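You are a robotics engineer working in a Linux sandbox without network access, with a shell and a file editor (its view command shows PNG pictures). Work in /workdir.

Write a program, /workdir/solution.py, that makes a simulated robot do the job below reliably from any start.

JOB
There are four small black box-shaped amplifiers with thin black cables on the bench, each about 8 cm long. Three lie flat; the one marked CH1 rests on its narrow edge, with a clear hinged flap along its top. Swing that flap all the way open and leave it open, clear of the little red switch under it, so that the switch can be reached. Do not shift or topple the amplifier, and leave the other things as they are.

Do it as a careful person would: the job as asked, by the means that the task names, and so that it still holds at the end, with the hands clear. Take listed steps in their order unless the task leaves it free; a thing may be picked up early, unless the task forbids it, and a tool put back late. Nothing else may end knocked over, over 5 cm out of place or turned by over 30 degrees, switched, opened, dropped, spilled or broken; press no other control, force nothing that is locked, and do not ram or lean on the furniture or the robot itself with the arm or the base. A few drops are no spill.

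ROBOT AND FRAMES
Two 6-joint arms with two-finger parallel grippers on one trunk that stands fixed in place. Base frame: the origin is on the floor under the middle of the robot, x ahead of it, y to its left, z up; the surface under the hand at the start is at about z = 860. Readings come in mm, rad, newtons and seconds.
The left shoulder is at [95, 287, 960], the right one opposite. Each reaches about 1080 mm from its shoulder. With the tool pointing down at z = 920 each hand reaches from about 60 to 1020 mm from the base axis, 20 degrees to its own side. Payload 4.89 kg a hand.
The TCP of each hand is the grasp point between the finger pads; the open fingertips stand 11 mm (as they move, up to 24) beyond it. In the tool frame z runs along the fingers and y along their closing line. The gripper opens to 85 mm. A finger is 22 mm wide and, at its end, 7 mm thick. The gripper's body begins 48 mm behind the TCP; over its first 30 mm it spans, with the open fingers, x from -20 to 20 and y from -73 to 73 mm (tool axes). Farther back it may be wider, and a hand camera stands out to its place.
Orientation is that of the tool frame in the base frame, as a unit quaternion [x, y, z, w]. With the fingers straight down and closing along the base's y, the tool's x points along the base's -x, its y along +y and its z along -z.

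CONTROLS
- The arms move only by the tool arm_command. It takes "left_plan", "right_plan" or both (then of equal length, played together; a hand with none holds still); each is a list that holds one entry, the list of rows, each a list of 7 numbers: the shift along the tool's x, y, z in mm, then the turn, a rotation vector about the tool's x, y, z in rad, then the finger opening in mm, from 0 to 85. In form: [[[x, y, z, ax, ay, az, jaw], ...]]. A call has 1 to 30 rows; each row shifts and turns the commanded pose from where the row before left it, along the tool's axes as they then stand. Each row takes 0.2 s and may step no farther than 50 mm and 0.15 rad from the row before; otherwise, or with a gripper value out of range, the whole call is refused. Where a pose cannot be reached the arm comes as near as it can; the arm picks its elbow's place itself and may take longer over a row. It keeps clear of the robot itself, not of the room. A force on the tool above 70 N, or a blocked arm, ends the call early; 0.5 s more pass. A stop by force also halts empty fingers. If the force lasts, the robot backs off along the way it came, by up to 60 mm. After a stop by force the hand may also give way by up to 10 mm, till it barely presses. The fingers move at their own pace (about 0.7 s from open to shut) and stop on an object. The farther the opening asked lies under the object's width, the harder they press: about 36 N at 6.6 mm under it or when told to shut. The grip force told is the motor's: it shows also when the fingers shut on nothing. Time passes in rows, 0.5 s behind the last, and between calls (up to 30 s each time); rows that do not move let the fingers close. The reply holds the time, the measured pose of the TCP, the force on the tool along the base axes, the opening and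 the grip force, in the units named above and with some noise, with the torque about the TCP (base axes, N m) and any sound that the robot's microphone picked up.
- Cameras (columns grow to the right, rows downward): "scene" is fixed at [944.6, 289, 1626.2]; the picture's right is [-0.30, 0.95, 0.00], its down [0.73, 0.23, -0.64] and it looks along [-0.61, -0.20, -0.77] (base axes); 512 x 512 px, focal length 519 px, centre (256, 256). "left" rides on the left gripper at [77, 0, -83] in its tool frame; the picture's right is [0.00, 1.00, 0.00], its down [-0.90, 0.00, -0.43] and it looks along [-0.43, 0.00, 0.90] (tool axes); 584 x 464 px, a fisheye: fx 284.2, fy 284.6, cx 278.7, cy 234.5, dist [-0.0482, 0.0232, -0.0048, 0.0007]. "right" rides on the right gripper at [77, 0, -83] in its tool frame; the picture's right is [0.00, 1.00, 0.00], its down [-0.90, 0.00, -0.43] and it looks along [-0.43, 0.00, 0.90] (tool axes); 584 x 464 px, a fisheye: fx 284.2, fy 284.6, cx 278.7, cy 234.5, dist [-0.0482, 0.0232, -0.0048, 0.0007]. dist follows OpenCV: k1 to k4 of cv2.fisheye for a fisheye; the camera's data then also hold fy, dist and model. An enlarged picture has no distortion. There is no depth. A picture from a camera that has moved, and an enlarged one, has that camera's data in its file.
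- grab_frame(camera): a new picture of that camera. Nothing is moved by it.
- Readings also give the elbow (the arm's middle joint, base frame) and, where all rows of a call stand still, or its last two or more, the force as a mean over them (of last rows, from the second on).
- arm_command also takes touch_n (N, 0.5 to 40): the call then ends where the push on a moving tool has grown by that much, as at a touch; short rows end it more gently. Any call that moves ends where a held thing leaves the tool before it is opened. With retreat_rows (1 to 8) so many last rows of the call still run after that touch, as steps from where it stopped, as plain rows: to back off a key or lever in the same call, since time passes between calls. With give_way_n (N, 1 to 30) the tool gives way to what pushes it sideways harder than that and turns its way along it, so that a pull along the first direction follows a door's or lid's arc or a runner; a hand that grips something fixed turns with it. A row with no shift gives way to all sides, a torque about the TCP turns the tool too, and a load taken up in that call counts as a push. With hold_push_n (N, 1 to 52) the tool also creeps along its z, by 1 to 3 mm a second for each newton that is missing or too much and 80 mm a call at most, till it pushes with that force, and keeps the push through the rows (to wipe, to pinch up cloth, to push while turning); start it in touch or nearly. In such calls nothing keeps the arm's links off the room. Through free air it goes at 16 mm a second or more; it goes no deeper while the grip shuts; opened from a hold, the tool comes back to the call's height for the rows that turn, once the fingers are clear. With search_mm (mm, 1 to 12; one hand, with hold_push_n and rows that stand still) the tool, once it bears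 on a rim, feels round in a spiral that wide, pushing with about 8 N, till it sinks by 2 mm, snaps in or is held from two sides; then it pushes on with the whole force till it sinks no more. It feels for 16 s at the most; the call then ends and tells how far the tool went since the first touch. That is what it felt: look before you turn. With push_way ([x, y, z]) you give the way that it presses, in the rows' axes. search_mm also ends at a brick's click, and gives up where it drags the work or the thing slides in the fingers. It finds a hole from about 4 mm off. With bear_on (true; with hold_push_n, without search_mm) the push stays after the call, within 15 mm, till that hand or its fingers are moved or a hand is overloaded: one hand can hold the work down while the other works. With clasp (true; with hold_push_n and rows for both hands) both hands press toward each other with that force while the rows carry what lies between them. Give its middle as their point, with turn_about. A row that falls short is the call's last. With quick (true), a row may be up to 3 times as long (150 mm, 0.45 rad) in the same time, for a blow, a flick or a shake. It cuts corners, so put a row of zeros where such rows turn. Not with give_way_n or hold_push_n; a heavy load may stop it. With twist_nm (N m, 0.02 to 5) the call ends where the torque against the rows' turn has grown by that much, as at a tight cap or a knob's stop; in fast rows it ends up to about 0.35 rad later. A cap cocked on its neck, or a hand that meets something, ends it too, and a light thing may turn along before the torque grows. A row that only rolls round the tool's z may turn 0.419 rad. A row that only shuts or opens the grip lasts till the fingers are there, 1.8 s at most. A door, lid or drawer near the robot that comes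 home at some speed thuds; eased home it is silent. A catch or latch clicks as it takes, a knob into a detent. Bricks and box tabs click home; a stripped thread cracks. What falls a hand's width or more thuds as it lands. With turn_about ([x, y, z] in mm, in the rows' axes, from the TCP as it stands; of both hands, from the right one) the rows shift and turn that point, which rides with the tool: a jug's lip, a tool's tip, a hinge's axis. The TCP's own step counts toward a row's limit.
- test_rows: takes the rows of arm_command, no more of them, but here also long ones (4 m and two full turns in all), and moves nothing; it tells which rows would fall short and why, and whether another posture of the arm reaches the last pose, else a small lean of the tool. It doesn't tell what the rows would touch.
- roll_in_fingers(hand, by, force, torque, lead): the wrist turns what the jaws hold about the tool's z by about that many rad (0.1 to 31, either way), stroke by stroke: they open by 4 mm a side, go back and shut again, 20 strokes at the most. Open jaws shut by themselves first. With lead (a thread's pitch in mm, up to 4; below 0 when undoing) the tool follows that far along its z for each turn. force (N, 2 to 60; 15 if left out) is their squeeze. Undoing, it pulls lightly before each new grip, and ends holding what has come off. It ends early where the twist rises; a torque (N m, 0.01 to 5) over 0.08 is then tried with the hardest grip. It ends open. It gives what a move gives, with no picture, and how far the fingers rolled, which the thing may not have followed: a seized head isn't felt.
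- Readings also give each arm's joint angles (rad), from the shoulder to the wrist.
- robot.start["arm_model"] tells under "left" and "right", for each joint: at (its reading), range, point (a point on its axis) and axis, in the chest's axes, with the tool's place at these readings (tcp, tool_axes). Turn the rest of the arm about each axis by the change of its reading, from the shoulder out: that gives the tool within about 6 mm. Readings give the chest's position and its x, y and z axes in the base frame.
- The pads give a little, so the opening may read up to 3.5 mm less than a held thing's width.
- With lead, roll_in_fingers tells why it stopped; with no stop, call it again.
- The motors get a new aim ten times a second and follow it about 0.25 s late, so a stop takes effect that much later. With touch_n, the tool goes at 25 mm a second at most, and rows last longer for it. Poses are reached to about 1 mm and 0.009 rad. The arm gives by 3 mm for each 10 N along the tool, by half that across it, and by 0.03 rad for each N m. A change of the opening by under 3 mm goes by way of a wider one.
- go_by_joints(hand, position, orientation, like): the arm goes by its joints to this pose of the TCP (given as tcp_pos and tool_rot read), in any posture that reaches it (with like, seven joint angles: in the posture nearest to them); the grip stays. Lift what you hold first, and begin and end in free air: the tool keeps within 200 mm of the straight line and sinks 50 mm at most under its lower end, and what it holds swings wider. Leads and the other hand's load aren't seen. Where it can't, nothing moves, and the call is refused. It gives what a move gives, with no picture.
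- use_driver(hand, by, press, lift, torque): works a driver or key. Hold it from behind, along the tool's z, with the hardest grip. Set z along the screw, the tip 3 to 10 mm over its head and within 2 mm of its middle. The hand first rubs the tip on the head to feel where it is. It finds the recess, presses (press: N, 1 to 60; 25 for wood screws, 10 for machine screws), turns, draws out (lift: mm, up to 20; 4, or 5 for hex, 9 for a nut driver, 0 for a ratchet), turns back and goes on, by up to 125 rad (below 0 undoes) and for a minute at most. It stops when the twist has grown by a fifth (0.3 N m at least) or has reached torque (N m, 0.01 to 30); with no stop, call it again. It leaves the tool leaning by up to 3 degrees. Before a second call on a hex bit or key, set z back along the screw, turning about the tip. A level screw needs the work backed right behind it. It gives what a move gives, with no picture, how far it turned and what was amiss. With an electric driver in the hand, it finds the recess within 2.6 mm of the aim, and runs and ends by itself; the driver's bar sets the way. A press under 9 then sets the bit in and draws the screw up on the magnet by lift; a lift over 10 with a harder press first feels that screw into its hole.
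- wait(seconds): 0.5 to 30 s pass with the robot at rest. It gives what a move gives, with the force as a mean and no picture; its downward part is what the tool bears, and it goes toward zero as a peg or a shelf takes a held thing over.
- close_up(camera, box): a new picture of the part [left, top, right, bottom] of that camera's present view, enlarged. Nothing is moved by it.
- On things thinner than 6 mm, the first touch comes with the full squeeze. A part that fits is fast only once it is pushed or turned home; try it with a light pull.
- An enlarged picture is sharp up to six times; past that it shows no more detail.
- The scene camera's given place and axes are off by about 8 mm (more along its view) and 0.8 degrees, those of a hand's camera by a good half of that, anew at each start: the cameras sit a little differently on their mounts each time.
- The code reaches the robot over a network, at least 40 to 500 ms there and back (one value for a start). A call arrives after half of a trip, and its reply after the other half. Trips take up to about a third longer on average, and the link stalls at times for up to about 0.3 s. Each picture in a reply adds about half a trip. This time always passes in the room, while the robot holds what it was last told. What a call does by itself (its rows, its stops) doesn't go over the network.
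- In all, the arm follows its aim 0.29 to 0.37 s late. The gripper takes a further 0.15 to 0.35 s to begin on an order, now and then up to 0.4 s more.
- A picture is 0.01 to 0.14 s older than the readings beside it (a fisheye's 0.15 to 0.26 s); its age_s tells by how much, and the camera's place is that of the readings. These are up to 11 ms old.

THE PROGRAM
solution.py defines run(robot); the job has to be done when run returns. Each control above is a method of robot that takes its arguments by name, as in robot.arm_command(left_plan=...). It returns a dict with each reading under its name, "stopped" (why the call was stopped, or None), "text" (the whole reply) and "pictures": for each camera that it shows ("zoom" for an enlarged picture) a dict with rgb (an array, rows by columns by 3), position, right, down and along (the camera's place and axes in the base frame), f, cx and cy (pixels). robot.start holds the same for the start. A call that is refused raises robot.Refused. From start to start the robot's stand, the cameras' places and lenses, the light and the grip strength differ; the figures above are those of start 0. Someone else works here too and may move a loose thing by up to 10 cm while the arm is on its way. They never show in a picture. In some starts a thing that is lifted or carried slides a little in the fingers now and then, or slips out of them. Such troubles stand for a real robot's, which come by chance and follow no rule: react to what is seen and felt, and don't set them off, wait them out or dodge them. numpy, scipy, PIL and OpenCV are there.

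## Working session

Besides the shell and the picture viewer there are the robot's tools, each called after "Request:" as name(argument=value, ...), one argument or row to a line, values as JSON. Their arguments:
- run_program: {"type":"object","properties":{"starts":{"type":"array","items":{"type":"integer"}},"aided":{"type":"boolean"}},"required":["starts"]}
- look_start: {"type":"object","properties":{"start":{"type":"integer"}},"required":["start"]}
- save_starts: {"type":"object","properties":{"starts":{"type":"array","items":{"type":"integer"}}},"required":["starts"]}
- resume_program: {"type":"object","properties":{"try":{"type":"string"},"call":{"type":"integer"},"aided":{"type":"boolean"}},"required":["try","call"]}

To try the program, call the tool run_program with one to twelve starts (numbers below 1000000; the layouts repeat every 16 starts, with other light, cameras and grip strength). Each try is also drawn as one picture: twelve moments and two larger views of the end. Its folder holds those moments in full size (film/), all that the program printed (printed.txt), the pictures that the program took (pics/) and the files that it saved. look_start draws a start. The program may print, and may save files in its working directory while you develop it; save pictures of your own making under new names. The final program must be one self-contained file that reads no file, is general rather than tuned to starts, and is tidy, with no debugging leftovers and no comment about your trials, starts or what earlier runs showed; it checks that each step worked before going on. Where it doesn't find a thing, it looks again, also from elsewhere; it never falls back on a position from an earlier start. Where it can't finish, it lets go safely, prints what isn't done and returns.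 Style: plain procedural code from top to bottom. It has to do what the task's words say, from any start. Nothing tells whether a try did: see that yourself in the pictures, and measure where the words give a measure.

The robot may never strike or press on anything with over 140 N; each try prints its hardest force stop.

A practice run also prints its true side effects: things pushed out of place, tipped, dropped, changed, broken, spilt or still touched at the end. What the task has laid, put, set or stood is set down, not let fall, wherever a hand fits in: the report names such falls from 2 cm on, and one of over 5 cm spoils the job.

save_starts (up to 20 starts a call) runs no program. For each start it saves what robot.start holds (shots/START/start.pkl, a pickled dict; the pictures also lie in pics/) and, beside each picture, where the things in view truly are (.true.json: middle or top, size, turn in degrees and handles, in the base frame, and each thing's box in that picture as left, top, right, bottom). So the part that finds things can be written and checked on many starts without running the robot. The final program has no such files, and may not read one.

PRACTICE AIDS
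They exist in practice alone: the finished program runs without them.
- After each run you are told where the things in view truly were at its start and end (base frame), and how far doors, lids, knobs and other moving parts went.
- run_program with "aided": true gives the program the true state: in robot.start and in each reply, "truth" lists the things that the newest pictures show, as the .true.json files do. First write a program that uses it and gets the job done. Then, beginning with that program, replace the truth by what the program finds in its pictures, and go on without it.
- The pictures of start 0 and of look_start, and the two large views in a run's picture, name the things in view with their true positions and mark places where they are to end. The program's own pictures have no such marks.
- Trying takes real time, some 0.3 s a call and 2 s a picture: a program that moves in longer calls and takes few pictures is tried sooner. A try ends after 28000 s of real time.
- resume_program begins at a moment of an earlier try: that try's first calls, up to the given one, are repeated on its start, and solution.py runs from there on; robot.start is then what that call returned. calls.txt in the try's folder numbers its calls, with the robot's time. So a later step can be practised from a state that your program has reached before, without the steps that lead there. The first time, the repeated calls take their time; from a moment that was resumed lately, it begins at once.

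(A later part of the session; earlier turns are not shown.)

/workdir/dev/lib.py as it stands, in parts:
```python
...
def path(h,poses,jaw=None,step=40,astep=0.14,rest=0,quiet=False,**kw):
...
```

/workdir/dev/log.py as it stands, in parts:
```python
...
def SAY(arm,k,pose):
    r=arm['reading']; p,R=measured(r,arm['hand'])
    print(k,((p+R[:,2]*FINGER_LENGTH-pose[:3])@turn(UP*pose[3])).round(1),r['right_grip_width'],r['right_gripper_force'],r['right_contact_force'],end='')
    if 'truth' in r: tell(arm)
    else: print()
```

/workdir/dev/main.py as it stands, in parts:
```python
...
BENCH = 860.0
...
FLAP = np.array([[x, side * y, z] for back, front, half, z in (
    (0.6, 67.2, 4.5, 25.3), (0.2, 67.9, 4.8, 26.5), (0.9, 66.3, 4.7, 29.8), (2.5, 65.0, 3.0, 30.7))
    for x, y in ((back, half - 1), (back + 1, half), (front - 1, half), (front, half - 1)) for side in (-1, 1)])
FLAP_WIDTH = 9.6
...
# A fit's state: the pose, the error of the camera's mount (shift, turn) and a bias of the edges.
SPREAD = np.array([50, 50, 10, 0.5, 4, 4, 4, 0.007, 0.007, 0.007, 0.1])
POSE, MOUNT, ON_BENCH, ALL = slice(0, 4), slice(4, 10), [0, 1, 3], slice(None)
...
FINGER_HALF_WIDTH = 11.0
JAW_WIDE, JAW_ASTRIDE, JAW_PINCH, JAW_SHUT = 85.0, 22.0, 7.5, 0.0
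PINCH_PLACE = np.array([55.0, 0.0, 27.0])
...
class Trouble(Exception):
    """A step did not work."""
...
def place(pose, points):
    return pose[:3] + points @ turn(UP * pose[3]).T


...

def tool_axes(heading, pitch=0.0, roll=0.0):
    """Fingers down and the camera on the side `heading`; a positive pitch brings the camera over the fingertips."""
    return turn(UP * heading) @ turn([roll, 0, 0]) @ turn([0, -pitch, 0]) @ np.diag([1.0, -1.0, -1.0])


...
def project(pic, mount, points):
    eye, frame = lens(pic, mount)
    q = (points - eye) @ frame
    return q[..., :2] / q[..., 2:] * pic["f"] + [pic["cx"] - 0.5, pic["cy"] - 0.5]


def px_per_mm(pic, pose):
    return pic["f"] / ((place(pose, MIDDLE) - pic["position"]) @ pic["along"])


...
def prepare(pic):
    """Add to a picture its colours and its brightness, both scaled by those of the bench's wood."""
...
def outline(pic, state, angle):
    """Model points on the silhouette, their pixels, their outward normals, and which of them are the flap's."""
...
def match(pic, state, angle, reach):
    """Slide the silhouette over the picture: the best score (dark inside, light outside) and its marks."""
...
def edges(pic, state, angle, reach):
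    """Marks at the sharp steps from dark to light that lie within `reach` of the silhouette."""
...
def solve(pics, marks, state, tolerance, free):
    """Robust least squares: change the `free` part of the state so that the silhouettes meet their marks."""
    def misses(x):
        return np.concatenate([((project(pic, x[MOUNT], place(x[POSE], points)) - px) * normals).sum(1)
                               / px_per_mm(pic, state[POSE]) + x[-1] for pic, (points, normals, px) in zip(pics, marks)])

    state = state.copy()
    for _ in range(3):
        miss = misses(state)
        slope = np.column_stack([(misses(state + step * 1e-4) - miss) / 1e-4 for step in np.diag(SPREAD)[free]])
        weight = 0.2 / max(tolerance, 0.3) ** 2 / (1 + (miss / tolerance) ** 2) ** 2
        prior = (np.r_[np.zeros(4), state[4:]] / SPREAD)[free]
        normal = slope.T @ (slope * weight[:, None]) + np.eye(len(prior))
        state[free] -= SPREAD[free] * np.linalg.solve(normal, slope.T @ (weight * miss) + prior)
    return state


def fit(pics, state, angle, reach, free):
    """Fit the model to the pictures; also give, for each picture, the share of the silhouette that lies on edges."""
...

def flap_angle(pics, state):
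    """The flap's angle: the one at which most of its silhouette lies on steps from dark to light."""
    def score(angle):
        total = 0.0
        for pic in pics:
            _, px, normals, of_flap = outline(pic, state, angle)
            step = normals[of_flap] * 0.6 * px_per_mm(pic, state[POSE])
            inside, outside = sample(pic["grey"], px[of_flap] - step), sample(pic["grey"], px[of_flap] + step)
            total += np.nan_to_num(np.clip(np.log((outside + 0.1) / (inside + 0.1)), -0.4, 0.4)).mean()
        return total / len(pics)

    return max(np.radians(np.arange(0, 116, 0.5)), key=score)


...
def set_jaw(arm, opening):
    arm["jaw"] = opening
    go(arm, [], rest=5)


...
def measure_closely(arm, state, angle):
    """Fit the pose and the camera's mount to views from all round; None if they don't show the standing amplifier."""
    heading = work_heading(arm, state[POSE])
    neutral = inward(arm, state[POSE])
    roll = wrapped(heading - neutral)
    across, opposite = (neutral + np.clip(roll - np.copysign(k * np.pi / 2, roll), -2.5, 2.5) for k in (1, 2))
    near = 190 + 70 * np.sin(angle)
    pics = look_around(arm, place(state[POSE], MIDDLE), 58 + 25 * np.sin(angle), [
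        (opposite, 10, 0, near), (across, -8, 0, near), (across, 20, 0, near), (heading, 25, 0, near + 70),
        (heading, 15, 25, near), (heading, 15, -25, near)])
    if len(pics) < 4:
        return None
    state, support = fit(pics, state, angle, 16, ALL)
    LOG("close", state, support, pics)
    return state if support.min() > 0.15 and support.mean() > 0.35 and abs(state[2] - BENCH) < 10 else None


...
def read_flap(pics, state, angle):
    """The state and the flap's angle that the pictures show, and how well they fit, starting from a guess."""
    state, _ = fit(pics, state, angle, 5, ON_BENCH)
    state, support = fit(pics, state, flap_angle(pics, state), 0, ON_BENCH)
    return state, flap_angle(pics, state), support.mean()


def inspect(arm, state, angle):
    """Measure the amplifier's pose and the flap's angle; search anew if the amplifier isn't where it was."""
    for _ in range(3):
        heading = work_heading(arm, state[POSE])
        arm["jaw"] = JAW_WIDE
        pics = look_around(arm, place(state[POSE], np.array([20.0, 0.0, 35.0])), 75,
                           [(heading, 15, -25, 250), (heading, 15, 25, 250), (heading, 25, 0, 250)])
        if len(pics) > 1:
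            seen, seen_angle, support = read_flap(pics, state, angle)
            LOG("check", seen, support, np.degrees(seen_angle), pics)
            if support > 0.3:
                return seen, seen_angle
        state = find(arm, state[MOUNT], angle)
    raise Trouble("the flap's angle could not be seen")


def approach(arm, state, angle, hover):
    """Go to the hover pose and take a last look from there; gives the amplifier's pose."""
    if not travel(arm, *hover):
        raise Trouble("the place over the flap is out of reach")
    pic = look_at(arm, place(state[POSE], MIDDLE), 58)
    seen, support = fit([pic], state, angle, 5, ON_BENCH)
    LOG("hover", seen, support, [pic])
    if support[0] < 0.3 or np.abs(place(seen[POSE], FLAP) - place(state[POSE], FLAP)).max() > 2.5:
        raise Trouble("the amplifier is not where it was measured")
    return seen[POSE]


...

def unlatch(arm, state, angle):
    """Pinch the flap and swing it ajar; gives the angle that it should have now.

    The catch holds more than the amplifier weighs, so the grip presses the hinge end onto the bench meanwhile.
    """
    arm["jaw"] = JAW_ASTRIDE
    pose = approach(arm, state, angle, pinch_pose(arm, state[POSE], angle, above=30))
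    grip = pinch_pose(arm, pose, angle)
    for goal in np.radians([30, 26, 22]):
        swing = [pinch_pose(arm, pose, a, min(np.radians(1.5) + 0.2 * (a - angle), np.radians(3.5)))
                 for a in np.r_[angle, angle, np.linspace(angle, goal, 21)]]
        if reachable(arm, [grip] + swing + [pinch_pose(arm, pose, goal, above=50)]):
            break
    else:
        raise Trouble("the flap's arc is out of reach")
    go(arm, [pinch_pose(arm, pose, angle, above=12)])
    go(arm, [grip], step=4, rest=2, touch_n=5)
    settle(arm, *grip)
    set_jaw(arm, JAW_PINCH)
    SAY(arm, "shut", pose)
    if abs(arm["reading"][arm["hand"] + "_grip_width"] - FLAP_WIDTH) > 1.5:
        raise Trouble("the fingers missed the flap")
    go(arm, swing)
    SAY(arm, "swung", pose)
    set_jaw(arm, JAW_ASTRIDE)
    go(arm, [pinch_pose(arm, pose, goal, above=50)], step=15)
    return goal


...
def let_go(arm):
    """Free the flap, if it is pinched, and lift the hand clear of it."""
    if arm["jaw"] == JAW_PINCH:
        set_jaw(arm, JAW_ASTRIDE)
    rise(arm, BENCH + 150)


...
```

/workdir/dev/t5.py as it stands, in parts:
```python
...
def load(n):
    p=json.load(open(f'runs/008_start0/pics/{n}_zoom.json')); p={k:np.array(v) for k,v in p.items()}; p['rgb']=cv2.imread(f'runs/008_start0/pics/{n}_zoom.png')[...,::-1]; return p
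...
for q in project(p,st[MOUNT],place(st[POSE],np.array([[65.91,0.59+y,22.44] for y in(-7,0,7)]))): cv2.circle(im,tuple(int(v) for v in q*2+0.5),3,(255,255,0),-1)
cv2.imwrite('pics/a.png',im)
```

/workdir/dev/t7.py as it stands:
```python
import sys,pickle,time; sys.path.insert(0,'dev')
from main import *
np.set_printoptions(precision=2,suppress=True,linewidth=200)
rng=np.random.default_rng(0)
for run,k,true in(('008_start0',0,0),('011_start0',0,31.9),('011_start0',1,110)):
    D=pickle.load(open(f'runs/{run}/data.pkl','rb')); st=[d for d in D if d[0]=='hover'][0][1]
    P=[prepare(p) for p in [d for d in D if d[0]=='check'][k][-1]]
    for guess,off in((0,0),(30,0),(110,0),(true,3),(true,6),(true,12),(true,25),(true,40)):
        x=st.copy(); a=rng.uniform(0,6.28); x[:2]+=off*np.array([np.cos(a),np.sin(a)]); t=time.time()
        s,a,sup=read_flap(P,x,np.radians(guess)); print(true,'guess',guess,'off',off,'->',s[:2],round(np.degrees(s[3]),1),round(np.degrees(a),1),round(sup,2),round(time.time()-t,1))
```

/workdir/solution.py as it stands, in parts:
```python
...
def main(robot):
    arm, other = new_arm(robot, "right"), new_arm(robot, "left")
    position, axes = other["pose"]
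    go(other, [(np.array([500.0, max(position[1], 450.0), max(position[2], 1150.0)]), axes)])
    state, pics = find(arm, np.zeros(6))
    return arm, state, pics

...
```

```bash
cd /workdir; cat > dev/t8.py <<'E'
import sys,pickle,time; sys.path.insert(0,'dev')
from main import *
D=pickle.load(open(f'runs/011_start0/data.pkl','rb')); st=[d for d in D if d[0]=='hover'][0][1]
ims=[]
for k,true in((1,110),):
    P=[prepare(p) for p in [d for d in D if d[0]=='check'][k][-1]]
    s,a,sup=read_flap(P,st,np.radians(true))
    for p in P:
        im=np.ascontiguousarray(p['rgb'][...,::-1]); im=cv2.resize((255*(im/255.)**0.6).astype(np.uint8),None,fx=2,fy=2,interpolation=cv2.INTER_CUBIC)
        _,px,_,_=outline(p,s,np.radians(true))
        for q in px: cv2.circle(im,tuple(int(v) for v in q*2+1),1,(0,0,255),-1)
        for q in edges(p,s,np.radians(true),0.4)[2]: cv2.circle(im,tuple(int(v) for v in q*2+1),2,(0,255,0),-1)
        c=px.mean(0)*2; x=int(np.clip(c[0]-280,0,1168-560)); ims.append(im[100:1000,x:x+560])
cv2.imwrite('pics/a.png',np.hstack(ims))
E
python3 dev/t8.py
```

```text
(no output)
```

View /workdir/pics/a.png

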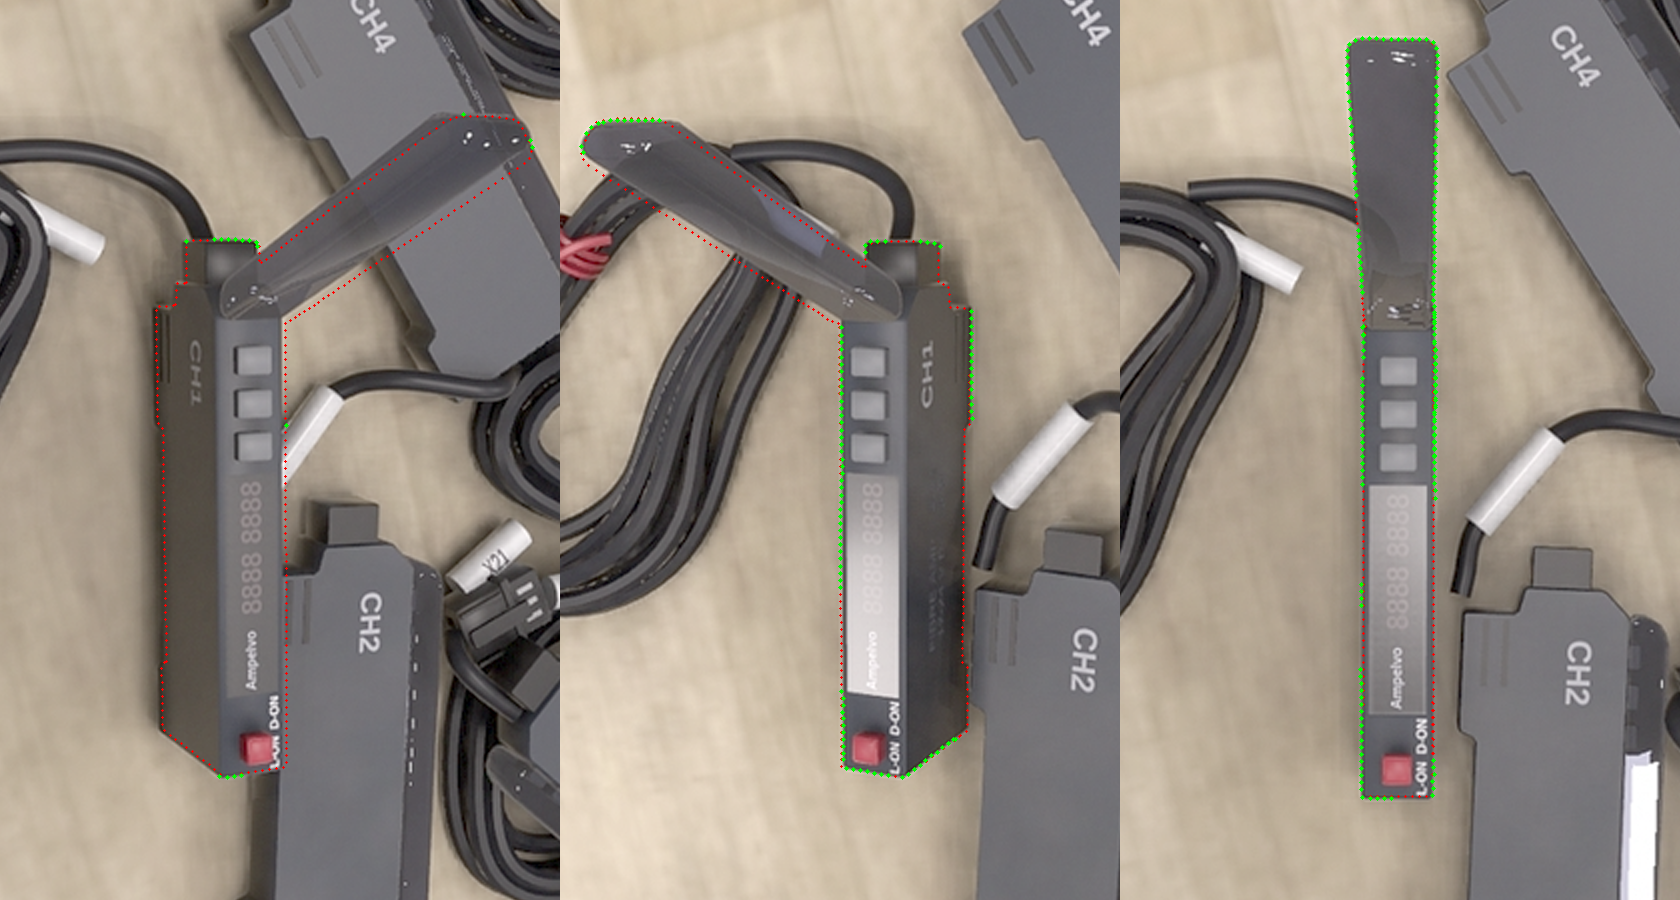

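```bash
cd /workdir; cat > dev/t9.py <<'E'
import sys,pickle,time; sys.path.insert(0,'dev')
import main as M
from main import *
np.set_printoptions(precision=2,suppress=True,linewidth=200)
D=pickle.load(open(f'runs/011_start0/data.pkl','rb')); st=[d for d in D if d[0]=='hover'][0][1]
C=[d for d in D if d[0]=='check']
sets=[([prepare(p) for p in C[0][-1]],np.radians(31.9),ON_BENCH),([prepare(p) for p in C[1][-1]],np.radians(110),ON_BENCH),([prepare(p) for p in [d for d in D if d[0]=='close'][0][-1]],0.,ALL)]
def setp(T):
    M.FLAP=np.array([[x, side * y, z] for back, front, half, z in T for x, y in ((back, half - 1), (back + 1, half), (front - 1, half), (front, half - 1)) for side in (-1, 1)])
T=np.array([(0.6, 67.2, 4.5, 25.3), (0.2, 67.9, 4.8, 26.5), (0.9, 66.3, 4.7, 29.8), (2.5, 65.0, 3.0, 30.7)])
S=[fit(P,st,a,3,f)[0] for P,a,f in sets]
def cost(T):
    setp(T); tot=0
    for (P,a,f),s in zip(sets,S):
        for p in P:
            pts,n,px=edges(p,s,a,1.5)
            r=((project(p,s[MOUNT],place(s[POSE],pts))-px)*n).sum(1)/px_per_mm(p,s[POSE])+s[-1]
            tot+=np.exp(-(r/0.35)**2).sum()/len(outline(p,s,a)[0])
    return tot
for it in range(3):
    for st_ in (0.6,0.25):
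      for i in range(4):
        for j in range(1,4):
            c0=cost(T)
            for d in(-st_,st_):
                U=T.copy(); U[i,j]+=d
                if cost(U)>c0+0.004: T=U; break
    setp(T); S=[fit(P,s,a,0,f)[0] for (P,a,f),s in zip(sets,S)]
    print(T.tolist(),cost(T)); print([ (s[:3], fit(P,s,a,0,f)[1],np.degrees(flap_angle(P,s))) for (P,a,f),s in zip(sets,S)])
E
python3 dev/t9.py
```

```text
[[0.6, 67.2, 4.5, 24.95], [0.2, 67.9, 4.8, 27.1], [0.9, 66.3, 4.7, 29.8], [2.5, 64.4, 3.85, 30.7]] 5.737817785188779
[(array([575.54,  98.24, 860.43]), array([0.31, 0.67, 0.97]), np.float64(32.0)), (array([575.71,  98.53, 860.43]), array([0.06, 0.41, 0.68]), np.float64(110.0)), (array([575.77,  99.11, 860.41]), array([0.53, 0.49, 0.31, 0.85, 0.64, 0.44]), np.float64(0.0))]
[[0.6, 67.2, 4.5, 24.95], [0.2, 67.9, 4.55, 27.1], [0.9, 66.3, 4.7, 29.8], [2.5, 64.4, 4.1, 30.7]] 5.760731314933415
[(array([575.53,  98.23, 860.43]), array([0.31, 0.69, 0.97]), np.float64(32.0)), (array([575.71,  98.51, 860.43]), array([0.06, 0.42, 0.68]), np.float64(110.5)), (array([575.74,  99.05, 860.42]), array([0.56, 0.49, 0.3 , 0.88, 0.62, 0.44]), np.float64(0.0))]
[[0.6, 67.2, 4.5, 24.95], [0.2, 67.9, 4.55, 27.1], [0.9, 66.3, 4.7, 29.8], [2.5, 64.4, 4.1, 30.7]] 5.767839591849938
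[(array([575.53,  98.23, 860.43]), array([0.31, 0.69, 0.97]), np.float64(32.0)), (array([575.71,  98.51, 860.43]), array([0.06, 0.42, 0.68]), np.float64(110.5)), (array([575.74,  99.05, 860.42]), array([0.56, 0.49, 0.3 , 0.88, 0.62, 0.44]), np.float64(0.0))]
```

```bash
cd /workdir; sed -i 's/^T=np.array(.*/T=np.array([(0.2, 67.7, 4.6, 26.6), (0.2, 67.9, 4.6, 27.6), (0.9, 66.3, 4.7, 29.8), (2.5, 64.6, 3.8, 30.7)])/; s/^S=\[fit/setp(T); S=[fit/; s/for it in range(3)/for it in range(2)/' dev/t9.py; python3 dev/t9.py
```

```text
[[0.2, 67.7, 4.6, 26.25], [0.2, 67.9, 4.6, 27.6], [0.9, 66.3, 4.7, 29.8], [2.5, 64.35, 4.05, 30.7]] 5.758059047369822
[(array([575.54,  98.23, 860.43]), array([0.3 , 0.55, 0.97]), np.float64(31.5)), (array([575.71,  98.51, 860.43]), array([0.11, 0.5 , 0.7 ]), np.float64(110.5)), (array([575.79,  99.13, 860.42]), array([0.54, 0.49, 0.31, 0.89, 0.63, 0.44]), np.float64(0.0))]
[[0.2, 67.7, 4.6, 26.25], [0.2, 67.9, 4.6, 27.6], [0.9, 66.3, 4.7, 29.8], [2.5, 64.35, 4.05, 30.7]] 5.757334415564349
[(array([575.54,  98.24, 860.43]), array([0.3 , 0.55, 0.97]), np.float64(31.5)), (array([575.71,  98.51, 860.43]), array([0.11, 0.5 , 0.69]), np.float64(110.5)), (array([575.78,  99.13, 860.42]), array([0.54, 0.49, 0.31, 0.89, 0.63, 0.44]), np.float64(0.0))]
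```

```bash
cd /workdir; python3 - <<'E'
s=open('dev/main.py').read()
s=s.replace("(0.6, 67.2, 4.5, 25.3), (0.2, 67.9, 4.8, 26.5), (0.9, 66.3, 4.7, 29.8), (2.5, 65.0, 3.0, 30.7))","(0.6, 67.3, 4.5, 25.6), (0.2, 67.9, 4.6, 27.2), (0.9, 66.3, 4.7, 29.8), (2.5, 64.4, 4.0, 30.7))")
s=s.replace('''    state, _ = fit(pics, state, angle, 5, ON_BENCH)
    state, support = fit(pics, state, flap_angle(pics, state), 0, ON_BENCH)
    return state, flap_angle(pics, state), support.mean()
''','''    for _ in range(2):
        seen, support = fit(pics, state, angle, 5, ON_BENCH)
        angle = flap_angle(pics, seen)
    return seen, angle, support.mean()
''')
s=s.replace("            if support > 0.3:\n","            if support > 0.25 and moved(state, seen) < 4:\n")
s=s.replace("np.abs(place(seen[POSE], FLAP) - place(state[POSE], FLAP)).max() > 2.5","moved(state, seen) > 2.5")
s=s.replace('''def tool_axes(''','''def moved(before, after):
    return np.linalg.norm(place(after[POSE], FLAP) - place(before[POSE], FLAP), axis=1).max()


def tool_axes(''')
open('dev/main.py','w').write(s)
E
python3 dev/t7.py | awk 'NR%8<5'; cat dev/main.py dev/log.py > solution.py
```

```text
0 guess 0 off 0 -> [576.7  100.28] 256.0 0.0 0.59 3.5
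0 guess 30 off 0 -> [576.7  100.28] 256.0 0.0 0.59 3.0
0 guess 110 off 0 -> [576.73 100.28] 256.0 0.0 0.44 2.8
0 guess 0 off 3 -> [576.7  100.28] 256.0 0.0 0.59 2.9
0 guess 0 off 40 -> [573.67  62.93] 256.9 90.5 0.07 2.9
31.9 guess 0 off 0 -> [575.55  98.34] 256.8 31.5 0.51 2.8
31.9 guess 30 off 0 -> [575.55  98.29] 256.8 31.5 0.65 2.9
31.9 guess 110 off 0 -> [575.55  98.34] 256.8 31.5 0.51 2.9
31.9 guess 31.9 off 3 -> [575.54  98.29] 256.8 31.5 0.65 3.1
31.9 guess 31.9 off 40 -> [596.63 135.81] 257.5 82.0 0.04 3.1
110 guess 0 off 0 -> [576.32 100.91] 256.7 108.0 0.32 3.0
110 guess 30 off 0 -> [575.7   98.39] 256.5 111.5 0.37 3.1
110 guess 110 off 0 -> [575.71  98.47] 256.5 111.5 0.4 3.4
110 guess 110 off 3 -> [575.71  98.47] 256.5 111.5 0.4 3.7
110 guess 110 off 40 -> [553.3  65.1] 260.5 107.5 0.02 3.8
```

Request:
run_program(
  starts=[1,2],
  aided=true,
)

```text
start 1: the program ran to its end; ended at 136 s after 89 calls; force stops 0; side effects: none; picture: runs/014_start1/film.png
truly, at the start (base frame, mm): fibre amplifier cover middle [617.0, 16.0, 888.0], turned to -0.0 degrees (shut 0.0, open 110.0); carton lid middle [527.0, -362.0, 972.0], turned to -0.0 degrees (shut 0.0, open 175.0); parts carton middle [525.0, -362.0, 916.0], turned 91.0 degrees; black sensor lead middle [650.0, 113.0, 865.0]; cable marker sleeve middle [665.0, 135.0, 863.0], turned 38.0 degrees; grey cable coil middle [559.0, -148.0, 867.0], turned -10.0 degrees; grey sensor lead middle [620.0, -220.0, 866.0]; black sensor lead middle [618.0, 71.0, 867.0]; black cable coil middle [570.0, 46.0, 870.0], turned 47.0 degrees; black sensor lead middle [710.0, 141.0, 863.0]; grey sensor lead middle [665.0, -332.0, 876.0]; angled pick head middle [676.0, -144.0, 871.0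], turned 49.0 degrees; angled pick head plunger middle [686.0, -193.0, 873.0], slid to -0.0 (shut 0.0, open 5.0); fibre amplifier middle [663.0, 62.0, 867.0], turned 108.0 degrees; side pick head plunger middle [688.0, -266.0, 872.0], slid to -0.0 (shut 0.0, open 5.0); fibre amplifier middle [619.0, 22.0, 872.0], turned 75.0 degrees
truly, at the end (base frame, mm): fibre amplifier cover middle [630.0, 63.0, 917.0], turned to 110.0 degrees (shut 0.0, open 110.0); fibre amplifier mode switch middle [611.0, -9.0, 886.0], slid to 0.0 (shut 0.0, open 3.0); fibre amplifier middle [619.0, 23.0, 872.0], turned 75.0 degrees; black sensor lead middle [653.0, -20.0, 874.0]; fibre amplifier middle [628.0, -25.0, 865.0], turned 74.0 degrees; black sensor lead middle [627.0, 13.0, 864.0]; black sensor lead middle [660.0, 25.0, 868.0]; fibre amplifier cover middle [642.0, -35.0, 865.0], turned to -0.0 degrees (shut 0.0, open 110.0); fibre amplifier middle [682.0, -49.0, 876.0], turned 124.0 degrees; cable marker sleeve middle [636.0, 22.0, 863.0], turned 37.0 degrees; fibre amplifier cover middle [672.0, -63.0, 874.0], turned to 0.0 degrees (shut 0.0, open 110.0); black cable coil middle [570.0, 46.0, 870.0], turned 49.0 degrees; black sensor lead middle [617.0, 71.0, 867.0]; black cable coil middle [674.0, -36.0, 867.0], turned -97.0 degrees; fibre amplifier middle [663.0, 62.0, 866.0], turned 108.0 degrees; fibre amplifier cover middle [679.0, 61.0, 868.0], turned to -0.0 degrees (shut 0.0, open 110.0)
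truly, parts that move: fibre amplifier cover turns from 0 (shut) to 110 (open) degrees: -0 at the start, -0 to -0 on the way, -0 at the end; carton lid turns from 0 (shut) to 175 (open) degrees: -0 at the start, -0 to -0 on the way, -0 at the end; angled pick head plunger slides from 0 (shut) to 5 (open) mm: -0 at the start, -0 to -0 on the way, -0 at the end; side pick head plunger slides from 0 (shut) to 5 (open) mm: -0 at the start, -0 to -0 on the way, -0 at the end; fibre amplifier cover turns from 0 (shut) to 110 (open) degrees: -0 at the start, -0 to -0 on the way, 0 at the end; sprung pick pad slides from 0 (shut) to 3 (open) mm: -0 at the start, -0 to -0 on the way, -0 at the end; fibre amplifier cover turns from 0 (shut) to 110 (open) degrees: 0 at the start, 0 to 0 on the way, 0 at the end; upright head plunger slides from 0 (shut) to 5 (open) mm: -0 at the start, -0 to -0 on the way, -0 at the end
survey [(0.39, [625.0, 47.0], 252), (0.32, [622.0, 48.0], 258), (0.09, [641.0, -35.0], 309)]
close [625.97  49.54 857.91] 255.19 [1.05 1.35 1.12] [-0.16 -9.79  0.61] 0.08 [0.49 0.04 0.23 0.53 0.54 0.21]
close [626.16  48.44 860.42] 255.28 [-2.84  1.37  1.13] [-4.97  8.3   0.64] 0.07 [0.58 0.48 0.25 0.69 0.62 0.48]
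hover [626.03  48.55 860.42] 255.21 [-2.84  1.37  1.13] [-4.97  8.3   0.64] 0.07 [0.44]
shut [55.2  0.3 26.4] 9.7 3.7 [-0.5, -0.5, 0.6]   TRUE pivot [626.0, 49.0, 886.0] axis [-0.97, 0.25, 0.01] now 0.0 tilt 1 CH2 [627.0, -21.0, 865.0] 76.0
swung [47.2 -0.3 54.4] 9.7 4.2 [0.3, -0.7, 0.3]   TRUE pivot [626.0, 50.0, 887.0] axis [-0.97, 0.25, 0.01] now 30.0 tilt 1 CH2 [628.0, -25.0, 865.0] 74.0
check [626.15  49.44 860.42] 255.41 [-2.84  1.37  1.13] [-4.97  8.3   0.64] 0.07 0.6205052455052456 29.999999999999996
hover [625.87  49.32 860.42] 255.47 [-2.84  1.37  1.13] [-4.97  8.3   0.64] 0.07 [0.78]
pushed [-11.7   1.   74.6] 0.0 13.6 [0.6, 0.5, -0.3]   TRUE pivot [626.0, 51.0, 886.0] axis [-0.97, 0.26, 0.0] now 110.0 tilt 1 CH2 [628.0, -25.0, 865.0] 74.0
check [626.38  50.08 860.42] 255.59 [-2.84  1.37  1.13] [-4.97  8.3   0.64] 0.07 0.3924382716049382 109.50000000000001
The flap is all the way open.

start 2: the program ran to its end; ended at 99 s after 69 calls; force stops 0; side effects: none; picture: runs/014_start2/film.png
truly, at the start (base frame, mm): fibre amplifier cover middle [617.0, -34.0, 888.0], turned to -0.0 degrees (shut 0.0, open 110.0); carton lid middle [527.0, -412.0, 972.0], turned to -0.0 degrees (shut 0.0, open 175.0); grey sensor lead middle [620.0, -270.0, 866.0]; angled pick head plunger middle [686.0, -243.0, 873.0], slid to -0.0 (shut 0.0, open 5.0); side pick head plunger middle [688.0, -316.0, 872.0], slid to -0.0 (shut 0.0, open 5.0); parts carton middle [525.0, -412.0, 916.0], turned 91.0 degrees; angled pick head middle [676.0, -194.0, 871.0], turned 49.0 degrees; grey sensor lead middle [665.0, -382.0, 876.0]; grey cable coil middle [559.0, -198.0, 867.0], turned -10.0 degrees; side pick head middle [725.0, -278.0, 871.0], turned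 -89.0 degrees; sprung pick pad middle [735.0, -238.0, 876.0], slid to -0.0 (shut 0.0, open 3.0); grey sensor lead middle [714.0, -202.0, 870.0]; sprung pick pad middle [678.0, -157.0, 875.0], slid to -0.0 (shut 0.0, open 3.0); grey cable coil middle [674.0, -419.0, 866.0], turned 162.0 degrees; black sensor lead middle [650.0, 63.0, 865.0]; cable marker sleeve middle [665.0, 85.0, 863.0], turned 38.0 degrees
truly, at the end (base frame, mm): fibre amplifier cover middle [629.0, 12.0, 917.0], turned to 110.0 degrees (shut 0.0, open 110.0); fibre amplifier mode switch middle [610.0, -60.0, 886.0], slid to 0.0 (shut 0.0, open 3.0); fibre amplifier middle [618.0, -28.0, 872.0], turned 75.0 degrees; black sensor lead middle [653.0, -70.0, 874.0]; fibre amplifier middle [627.0, -71.0, 865.0], turned 76.0 degrees; black sensor lead middle [627.0, -35.0, 864.0]; black sensor lead middle [660.0, -24.0, 868.0]; fibre amplifier cover middle [640.0, -80.0, 865.0], turned to 0.0 degrees (shut 0.0, open 110.0); fibre amplifier middle [681.0, -99.0, 876.0], turned 124.0 degrees; cable marker sleeve middle [637.0, -26.0, 863.0], turned 35.0 degrees; fibre amplifier cover middle [672.0, -113.0, 874.0], turned to 0.0 degrees (shut 0.0, open 110.0); black cable coil middle [570.0, -4.0, 870.0], turned 48.0 degrees; black sensor lead middle [617.0, 21.0, 867.0]; black cable coil middle [674.0, -86.0, 867.0], turned -97.0 degrees; fibre amplifier middle [663.0, 12.0, 867.0], turned 108.0 degrees; fibre amplifier cover middle [679.0, 11.0, 868.0], turned to -0.0 degrees (shut 0.0, open 110.0)
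truly, parts that move: fibre amplifier cover turns from 0 (shut) to 110 (open) degrees: -0 at the start, -0 to -0 on the way, -0 at the end; carton lid turns from 0 (shut) to 175 (open) degrees: -0 at the start, -0 to -0 on the way, -0 at the end; angled pick head plunger slides from 0 (shut) to 5 (open) mm: -0 at the start, -0 to -0 on the way, -0 at the end; side pick head plunger slides from 0 (shut) to 5 (open) mm: -0 at the start, -0 to -0 on the way, -0 at the end; sprung pick pad slides from 0 (shut) to 3 (open) mm: -0 at the start, -0 to -0 on the way, -0 at the end; upright head plunger slides from 0 (shut) to 5 (open) mm: -0 at the start, -0 to -0 on the way, -0 at the end; fibre amplifier cover turns from 0 (shut) to 110 (open) degrees: -0 at the start, -0 to 110 on the way, 110 at the end; fibre amplifier cover turns from 0 (shut) to 110 (open) degrees: -0 at the start, -0 to -0 on the way, -0 at the end
survey [(0.49, [626.0, 1.0], 255), (0.1, [653.0, -72.0], 297), (0.02, [628.0, -43.0], 330)]
close [625.83  -0.74 859.89] 255.26 [-1.    1.93 -7.12] [ 2.22  4.03 -0.71] 0.05 [0.48 0.49 0.29 0.85 0.64 0.45]
hover [625.69  -0.83 859.89] 255.3 [-1.    1.93 -7.12] [ 2.22  4.03 -0.71] 0.05 [0.42]
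shut [55.1  0.2 27.5] 9.6 19.1 [0.3, 0.4, 0.1]   TRUE pivot [626.0, -1.0, 886.0] axis [-0.97, 0.25, 0.0] now -0.0 tilt 0 CH2 [627.0, -71.0, 865.0] 76.0
swung [47.2 -0.1 55.4] 9.6 19.3 [-0.7, -1.3, 3.8]   TRUE pivot [626.0, -1.0, 886.0] axis [-0.97, 0.25, 0.0] now 31.0 tilt 0 CH2 [627.0, -71.0, 865.0] 76.0
check [625.71  -1.43 859.89] 255.6 [-1.    1.93 -7.12] [ 2.22  4.03 -0.71] 0.05 0.4810616189993622 31.5
hover [625.24  -1.02 859.89] 255.53 [-1.    1.93 -7.12] [ 2.22  4.03 -0.71] 0.05 [0.77]
pushed [-12.1  -0.9  75.7] 0.0 24.9 [-0.6, 0.0, 0.3]   TRUE pivot [626.0, 0.0, 886.0] axis [-0.97, 0.25, 0.0] now 110.0 tilt 1 CH2 [627.0, -71.0, 865.0] 76.0
check [625.73  -0.62 859.89] 255.32 [-1.    1.93 -7.12] [ 2.22  4.03 -0.71] 0.05 0.35585469196086433 110.0
The flap is all the way open.
```

```bash
cd /workdir; cat > dev/t10.py <<'E'
import sys,pickle,time; sys.path.insert(0,'dev')
from main import *
np.set_printoptions(precision=2,suppress=True,linewidth=200)
D=pickle.load(open(f'runs/014_start1/data.pkl','rb'))
guess=D[0][1][0][1]; good=D[2][1]; P=[prepare(p) for p in D[1][-1]]
ims=[]
for p in P:
    sc,(pts,n,px)=match(p,guess,0.,16)
    print(round(sc,2),((project(p,good[MOUNT],place(good[POSE],pts))-px).mean(0)/px_per_mm(p,good[POSE])))
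    im=np.ascontiguousarray(p['rgb'][...,::-1]); im=(255*(im/255.)**0.7).astype(np.uint8)
    for q in px: cv2.circle(im,tuple(int(v) for v in q+0.5),1,(0,0,255),-1)
    for q in outline(p,good,0.)[1]: cv2.circle(im,tuple(int(v) for v in q+0.5),1,(0,255,0),-1)
    ims.append(im)
cv2.imwrite('pics/a.png',np.vstack([np.hstack(ims[:3]),np.hstack(ims[3:])]))
E
python3 dev/t10.py
```

```text
0.39 [-0.65 -0.6 ]
0.37 [-1.06  2.21]
0.28 [-1.14  1.44]
0.34 [1.71 0.56]
0.42 [-0.42  2.33]
0.33 [2.85 3.85]
```

View /workdir/pics/a.png

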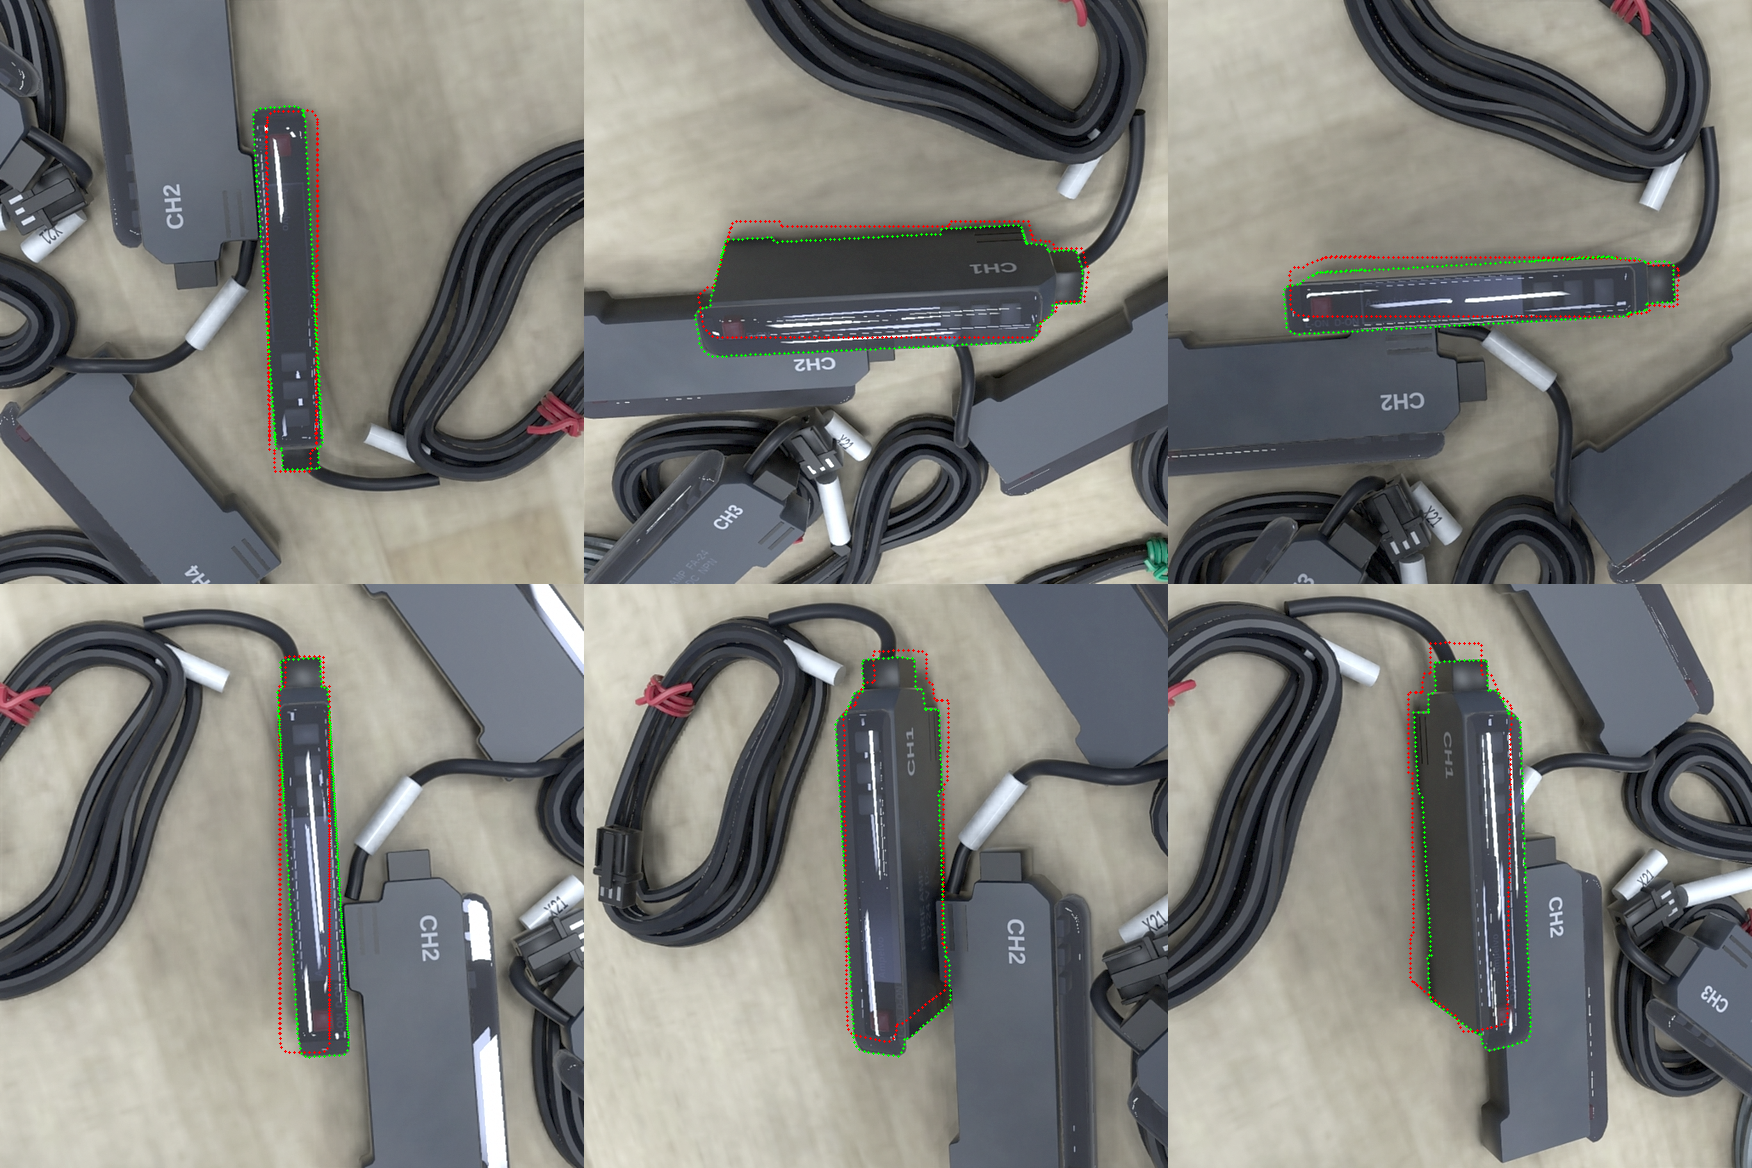

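```bash
cd /workdir; python3 - <<'E'
s=open('dev/main.py').read()
s=s.replace("SPREAD = np.array([50, 50, 10, 0.5,","SPREAD = np.array([50, 50, 1.5, 0.5,")
s=s.replace("prior = (np.r_[np.zeros(4), state[4:]] / SPREAD)[free]","prior = (np.r_[0, 0, state[2] - BENCH, 0, state[4:]] / SPREAD)[free]")
s=s.replace('''def flap_angle(''','''def best_fit(pics, state, angle):
    """The best of the full fits that start from yaws around the given one."""
    starts = [state + np.eye(len(state))[3] * np.radians(change) for change in (-4, -2, 0, 2, 4)]
    return max((fit(pics, start, angle, 16, ALL) for start in starts), key=lambda result: result[1].mean())


def flap_angle(''')
s=s.replace("state, support = fit(pics, state, angle, 16, ALL)","state, support = best_fit(pics, state, angle)")
s=s.replace("JAW_WIDE, JAW_ASTRIDE, JAW_PINCH, JAW_SHUT = 85.0, 22.0, 7.5, 0.0","JAW_WIDE, JAW_ASTRIDE, JAW_SHUT = 85.0, 22.0, 0.0\nJAW_PINCHES, PINCH_FORCE = (7.0, 6.2, 5.4), 14.0")
s=s.replace('''    set_jaw(arm, JAW_PINCH)
    SAY(arm, "shut", pose)
    if abs(arm["reading"][arm["hand"] + "_grip_width"] - FLAP_WIDTH) > 1.5:
        raise Trouble("the fingers missed the flap")
''','''    pinch(arm)
    SAY(arm, "shut", pose)
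''')
s=s.replace('''def unlatch(''','''def pinch(arm):
    """Close on the flap just as hard as is needed, and never as far as the switch under it."""
    for opening in JAW_PINCHES:
        set_jaw(arm, opening)
        if abs(arm["reading"][arm["hand"] + "_grip_width"] - FLAP_WIDTH) > 1.5:
            break
        if arm["reading"][arm["hand"] + "_gripper_force"] > PINCH_FORCE:
            return
    raise Trouble("the fingers did not take hold of the flap")


def unlatch(''')
s=s.replace('if arm["jaw"] == JAW_PINCH:','if arm["jaw"] in JAW_PINCHES:')
open('dev/main.py','w').write(s)
E
cat > dev/t11.py <<'E'
import sys,pickle,time,glob; sys.path.insert(0,'dev')
from main import *
from multiprocessing import Pool
np.set_printoptions(precision=2,suppress=True,linewidth=200)
def job(a):
    run,k=a; cv2.setNumThreads(1)
    D=pickle.load(open(run+'/data.pkl','rb')); good=[d for d in D if d[0]=='hover'][0][1]; out=[]
    P=[prepare(p) for p in [d for d in D if d[0]=='close'][0][-1]]; rng=np.random.default_rng(k)
    x=np.r_[good[:2]+rng.normal(0,4,2),860,good[3]+np.radians(rng.uniform(-5,5)),np.zeros(7)]; t=time.time()
    s,sup=best_fit(P,x,0.)
    return run,(s[:3]-good[:3]),round(sup.min(),2),round(sup.mean(),2),round(time.time()-t,1)
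runs=sys.argv[2:]
with Pool(4) as p:
    for r in p.map(job,[(r,k) for r in runs for k in range(int(sys.argv[1]))]): print(*r)
E
nproc; OMP_NUM_THREADS=1 OPENBLAS_NUM_THREADS=1 python3 dev/t11.py 6 runs/013_start0 runs/014_start1 runs/014_start2
```

```text
2
runs/013_start0 [-0.09 -0.05  0.01] 0.28 0.54 7.7
runs/013_start0 [-0.05  0.    0.01] 0.28 0.54 6.1
runs/013_start0 [-0.05  0.01  0.01] 0.28 0.54 5.9
runs/013_start0 [-0.05  0.01  0.  ] 0.28 0.54 5.4
runs/013_start0 [-0.05  0.    0.  ] 0.28 0.54 7.5
runs/013_start0 [-0.05  0.01  0.01] 0.28 0.54 6.3
runs/014_start1 [ 0.18 -0.04  0.01] 0.26 0.51 5.8
runs/014_start1 [ 0.18 -0.04  0.01] 0.25 0.51 5.4
runs/014_start1 [ 0.18 -0.04  0.01] 0.26 0.51 5.4
runs/014_start1 [ 0.18 -0.04  0.01] 0.26 0.51 5.1
runs/014_start1 [ 0.18 -0.04  0.01] 0.26 0.51 5.3
runs/014_start1 [ 0.18 -0.04  0.01] 0.26 0.51 5.3
runs/014_start2 [ 0.13  0.08 -0.  ] 0.3 0.54 5.6
runs/014_start2 [0.13 0.08 0.  ] 0.3 0.54 4.9
runs/014_start2 [0.13 0.08 0.  ] 0.3 0.54 5.8
runs/014_start2 [0.13 0.08 0.  ] 0.3 0.54 4.3
runs/014_start2 [0.13 0.08 0.  ] 0.3 0.54 3.2
runs/014_start2 [0.13 0.08 0.  ] 0.3 0.54 2.2
```

```bash
cd /workdir; cat dev/main.py dev/log.py > solution.py
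```

```text
(no output)
```

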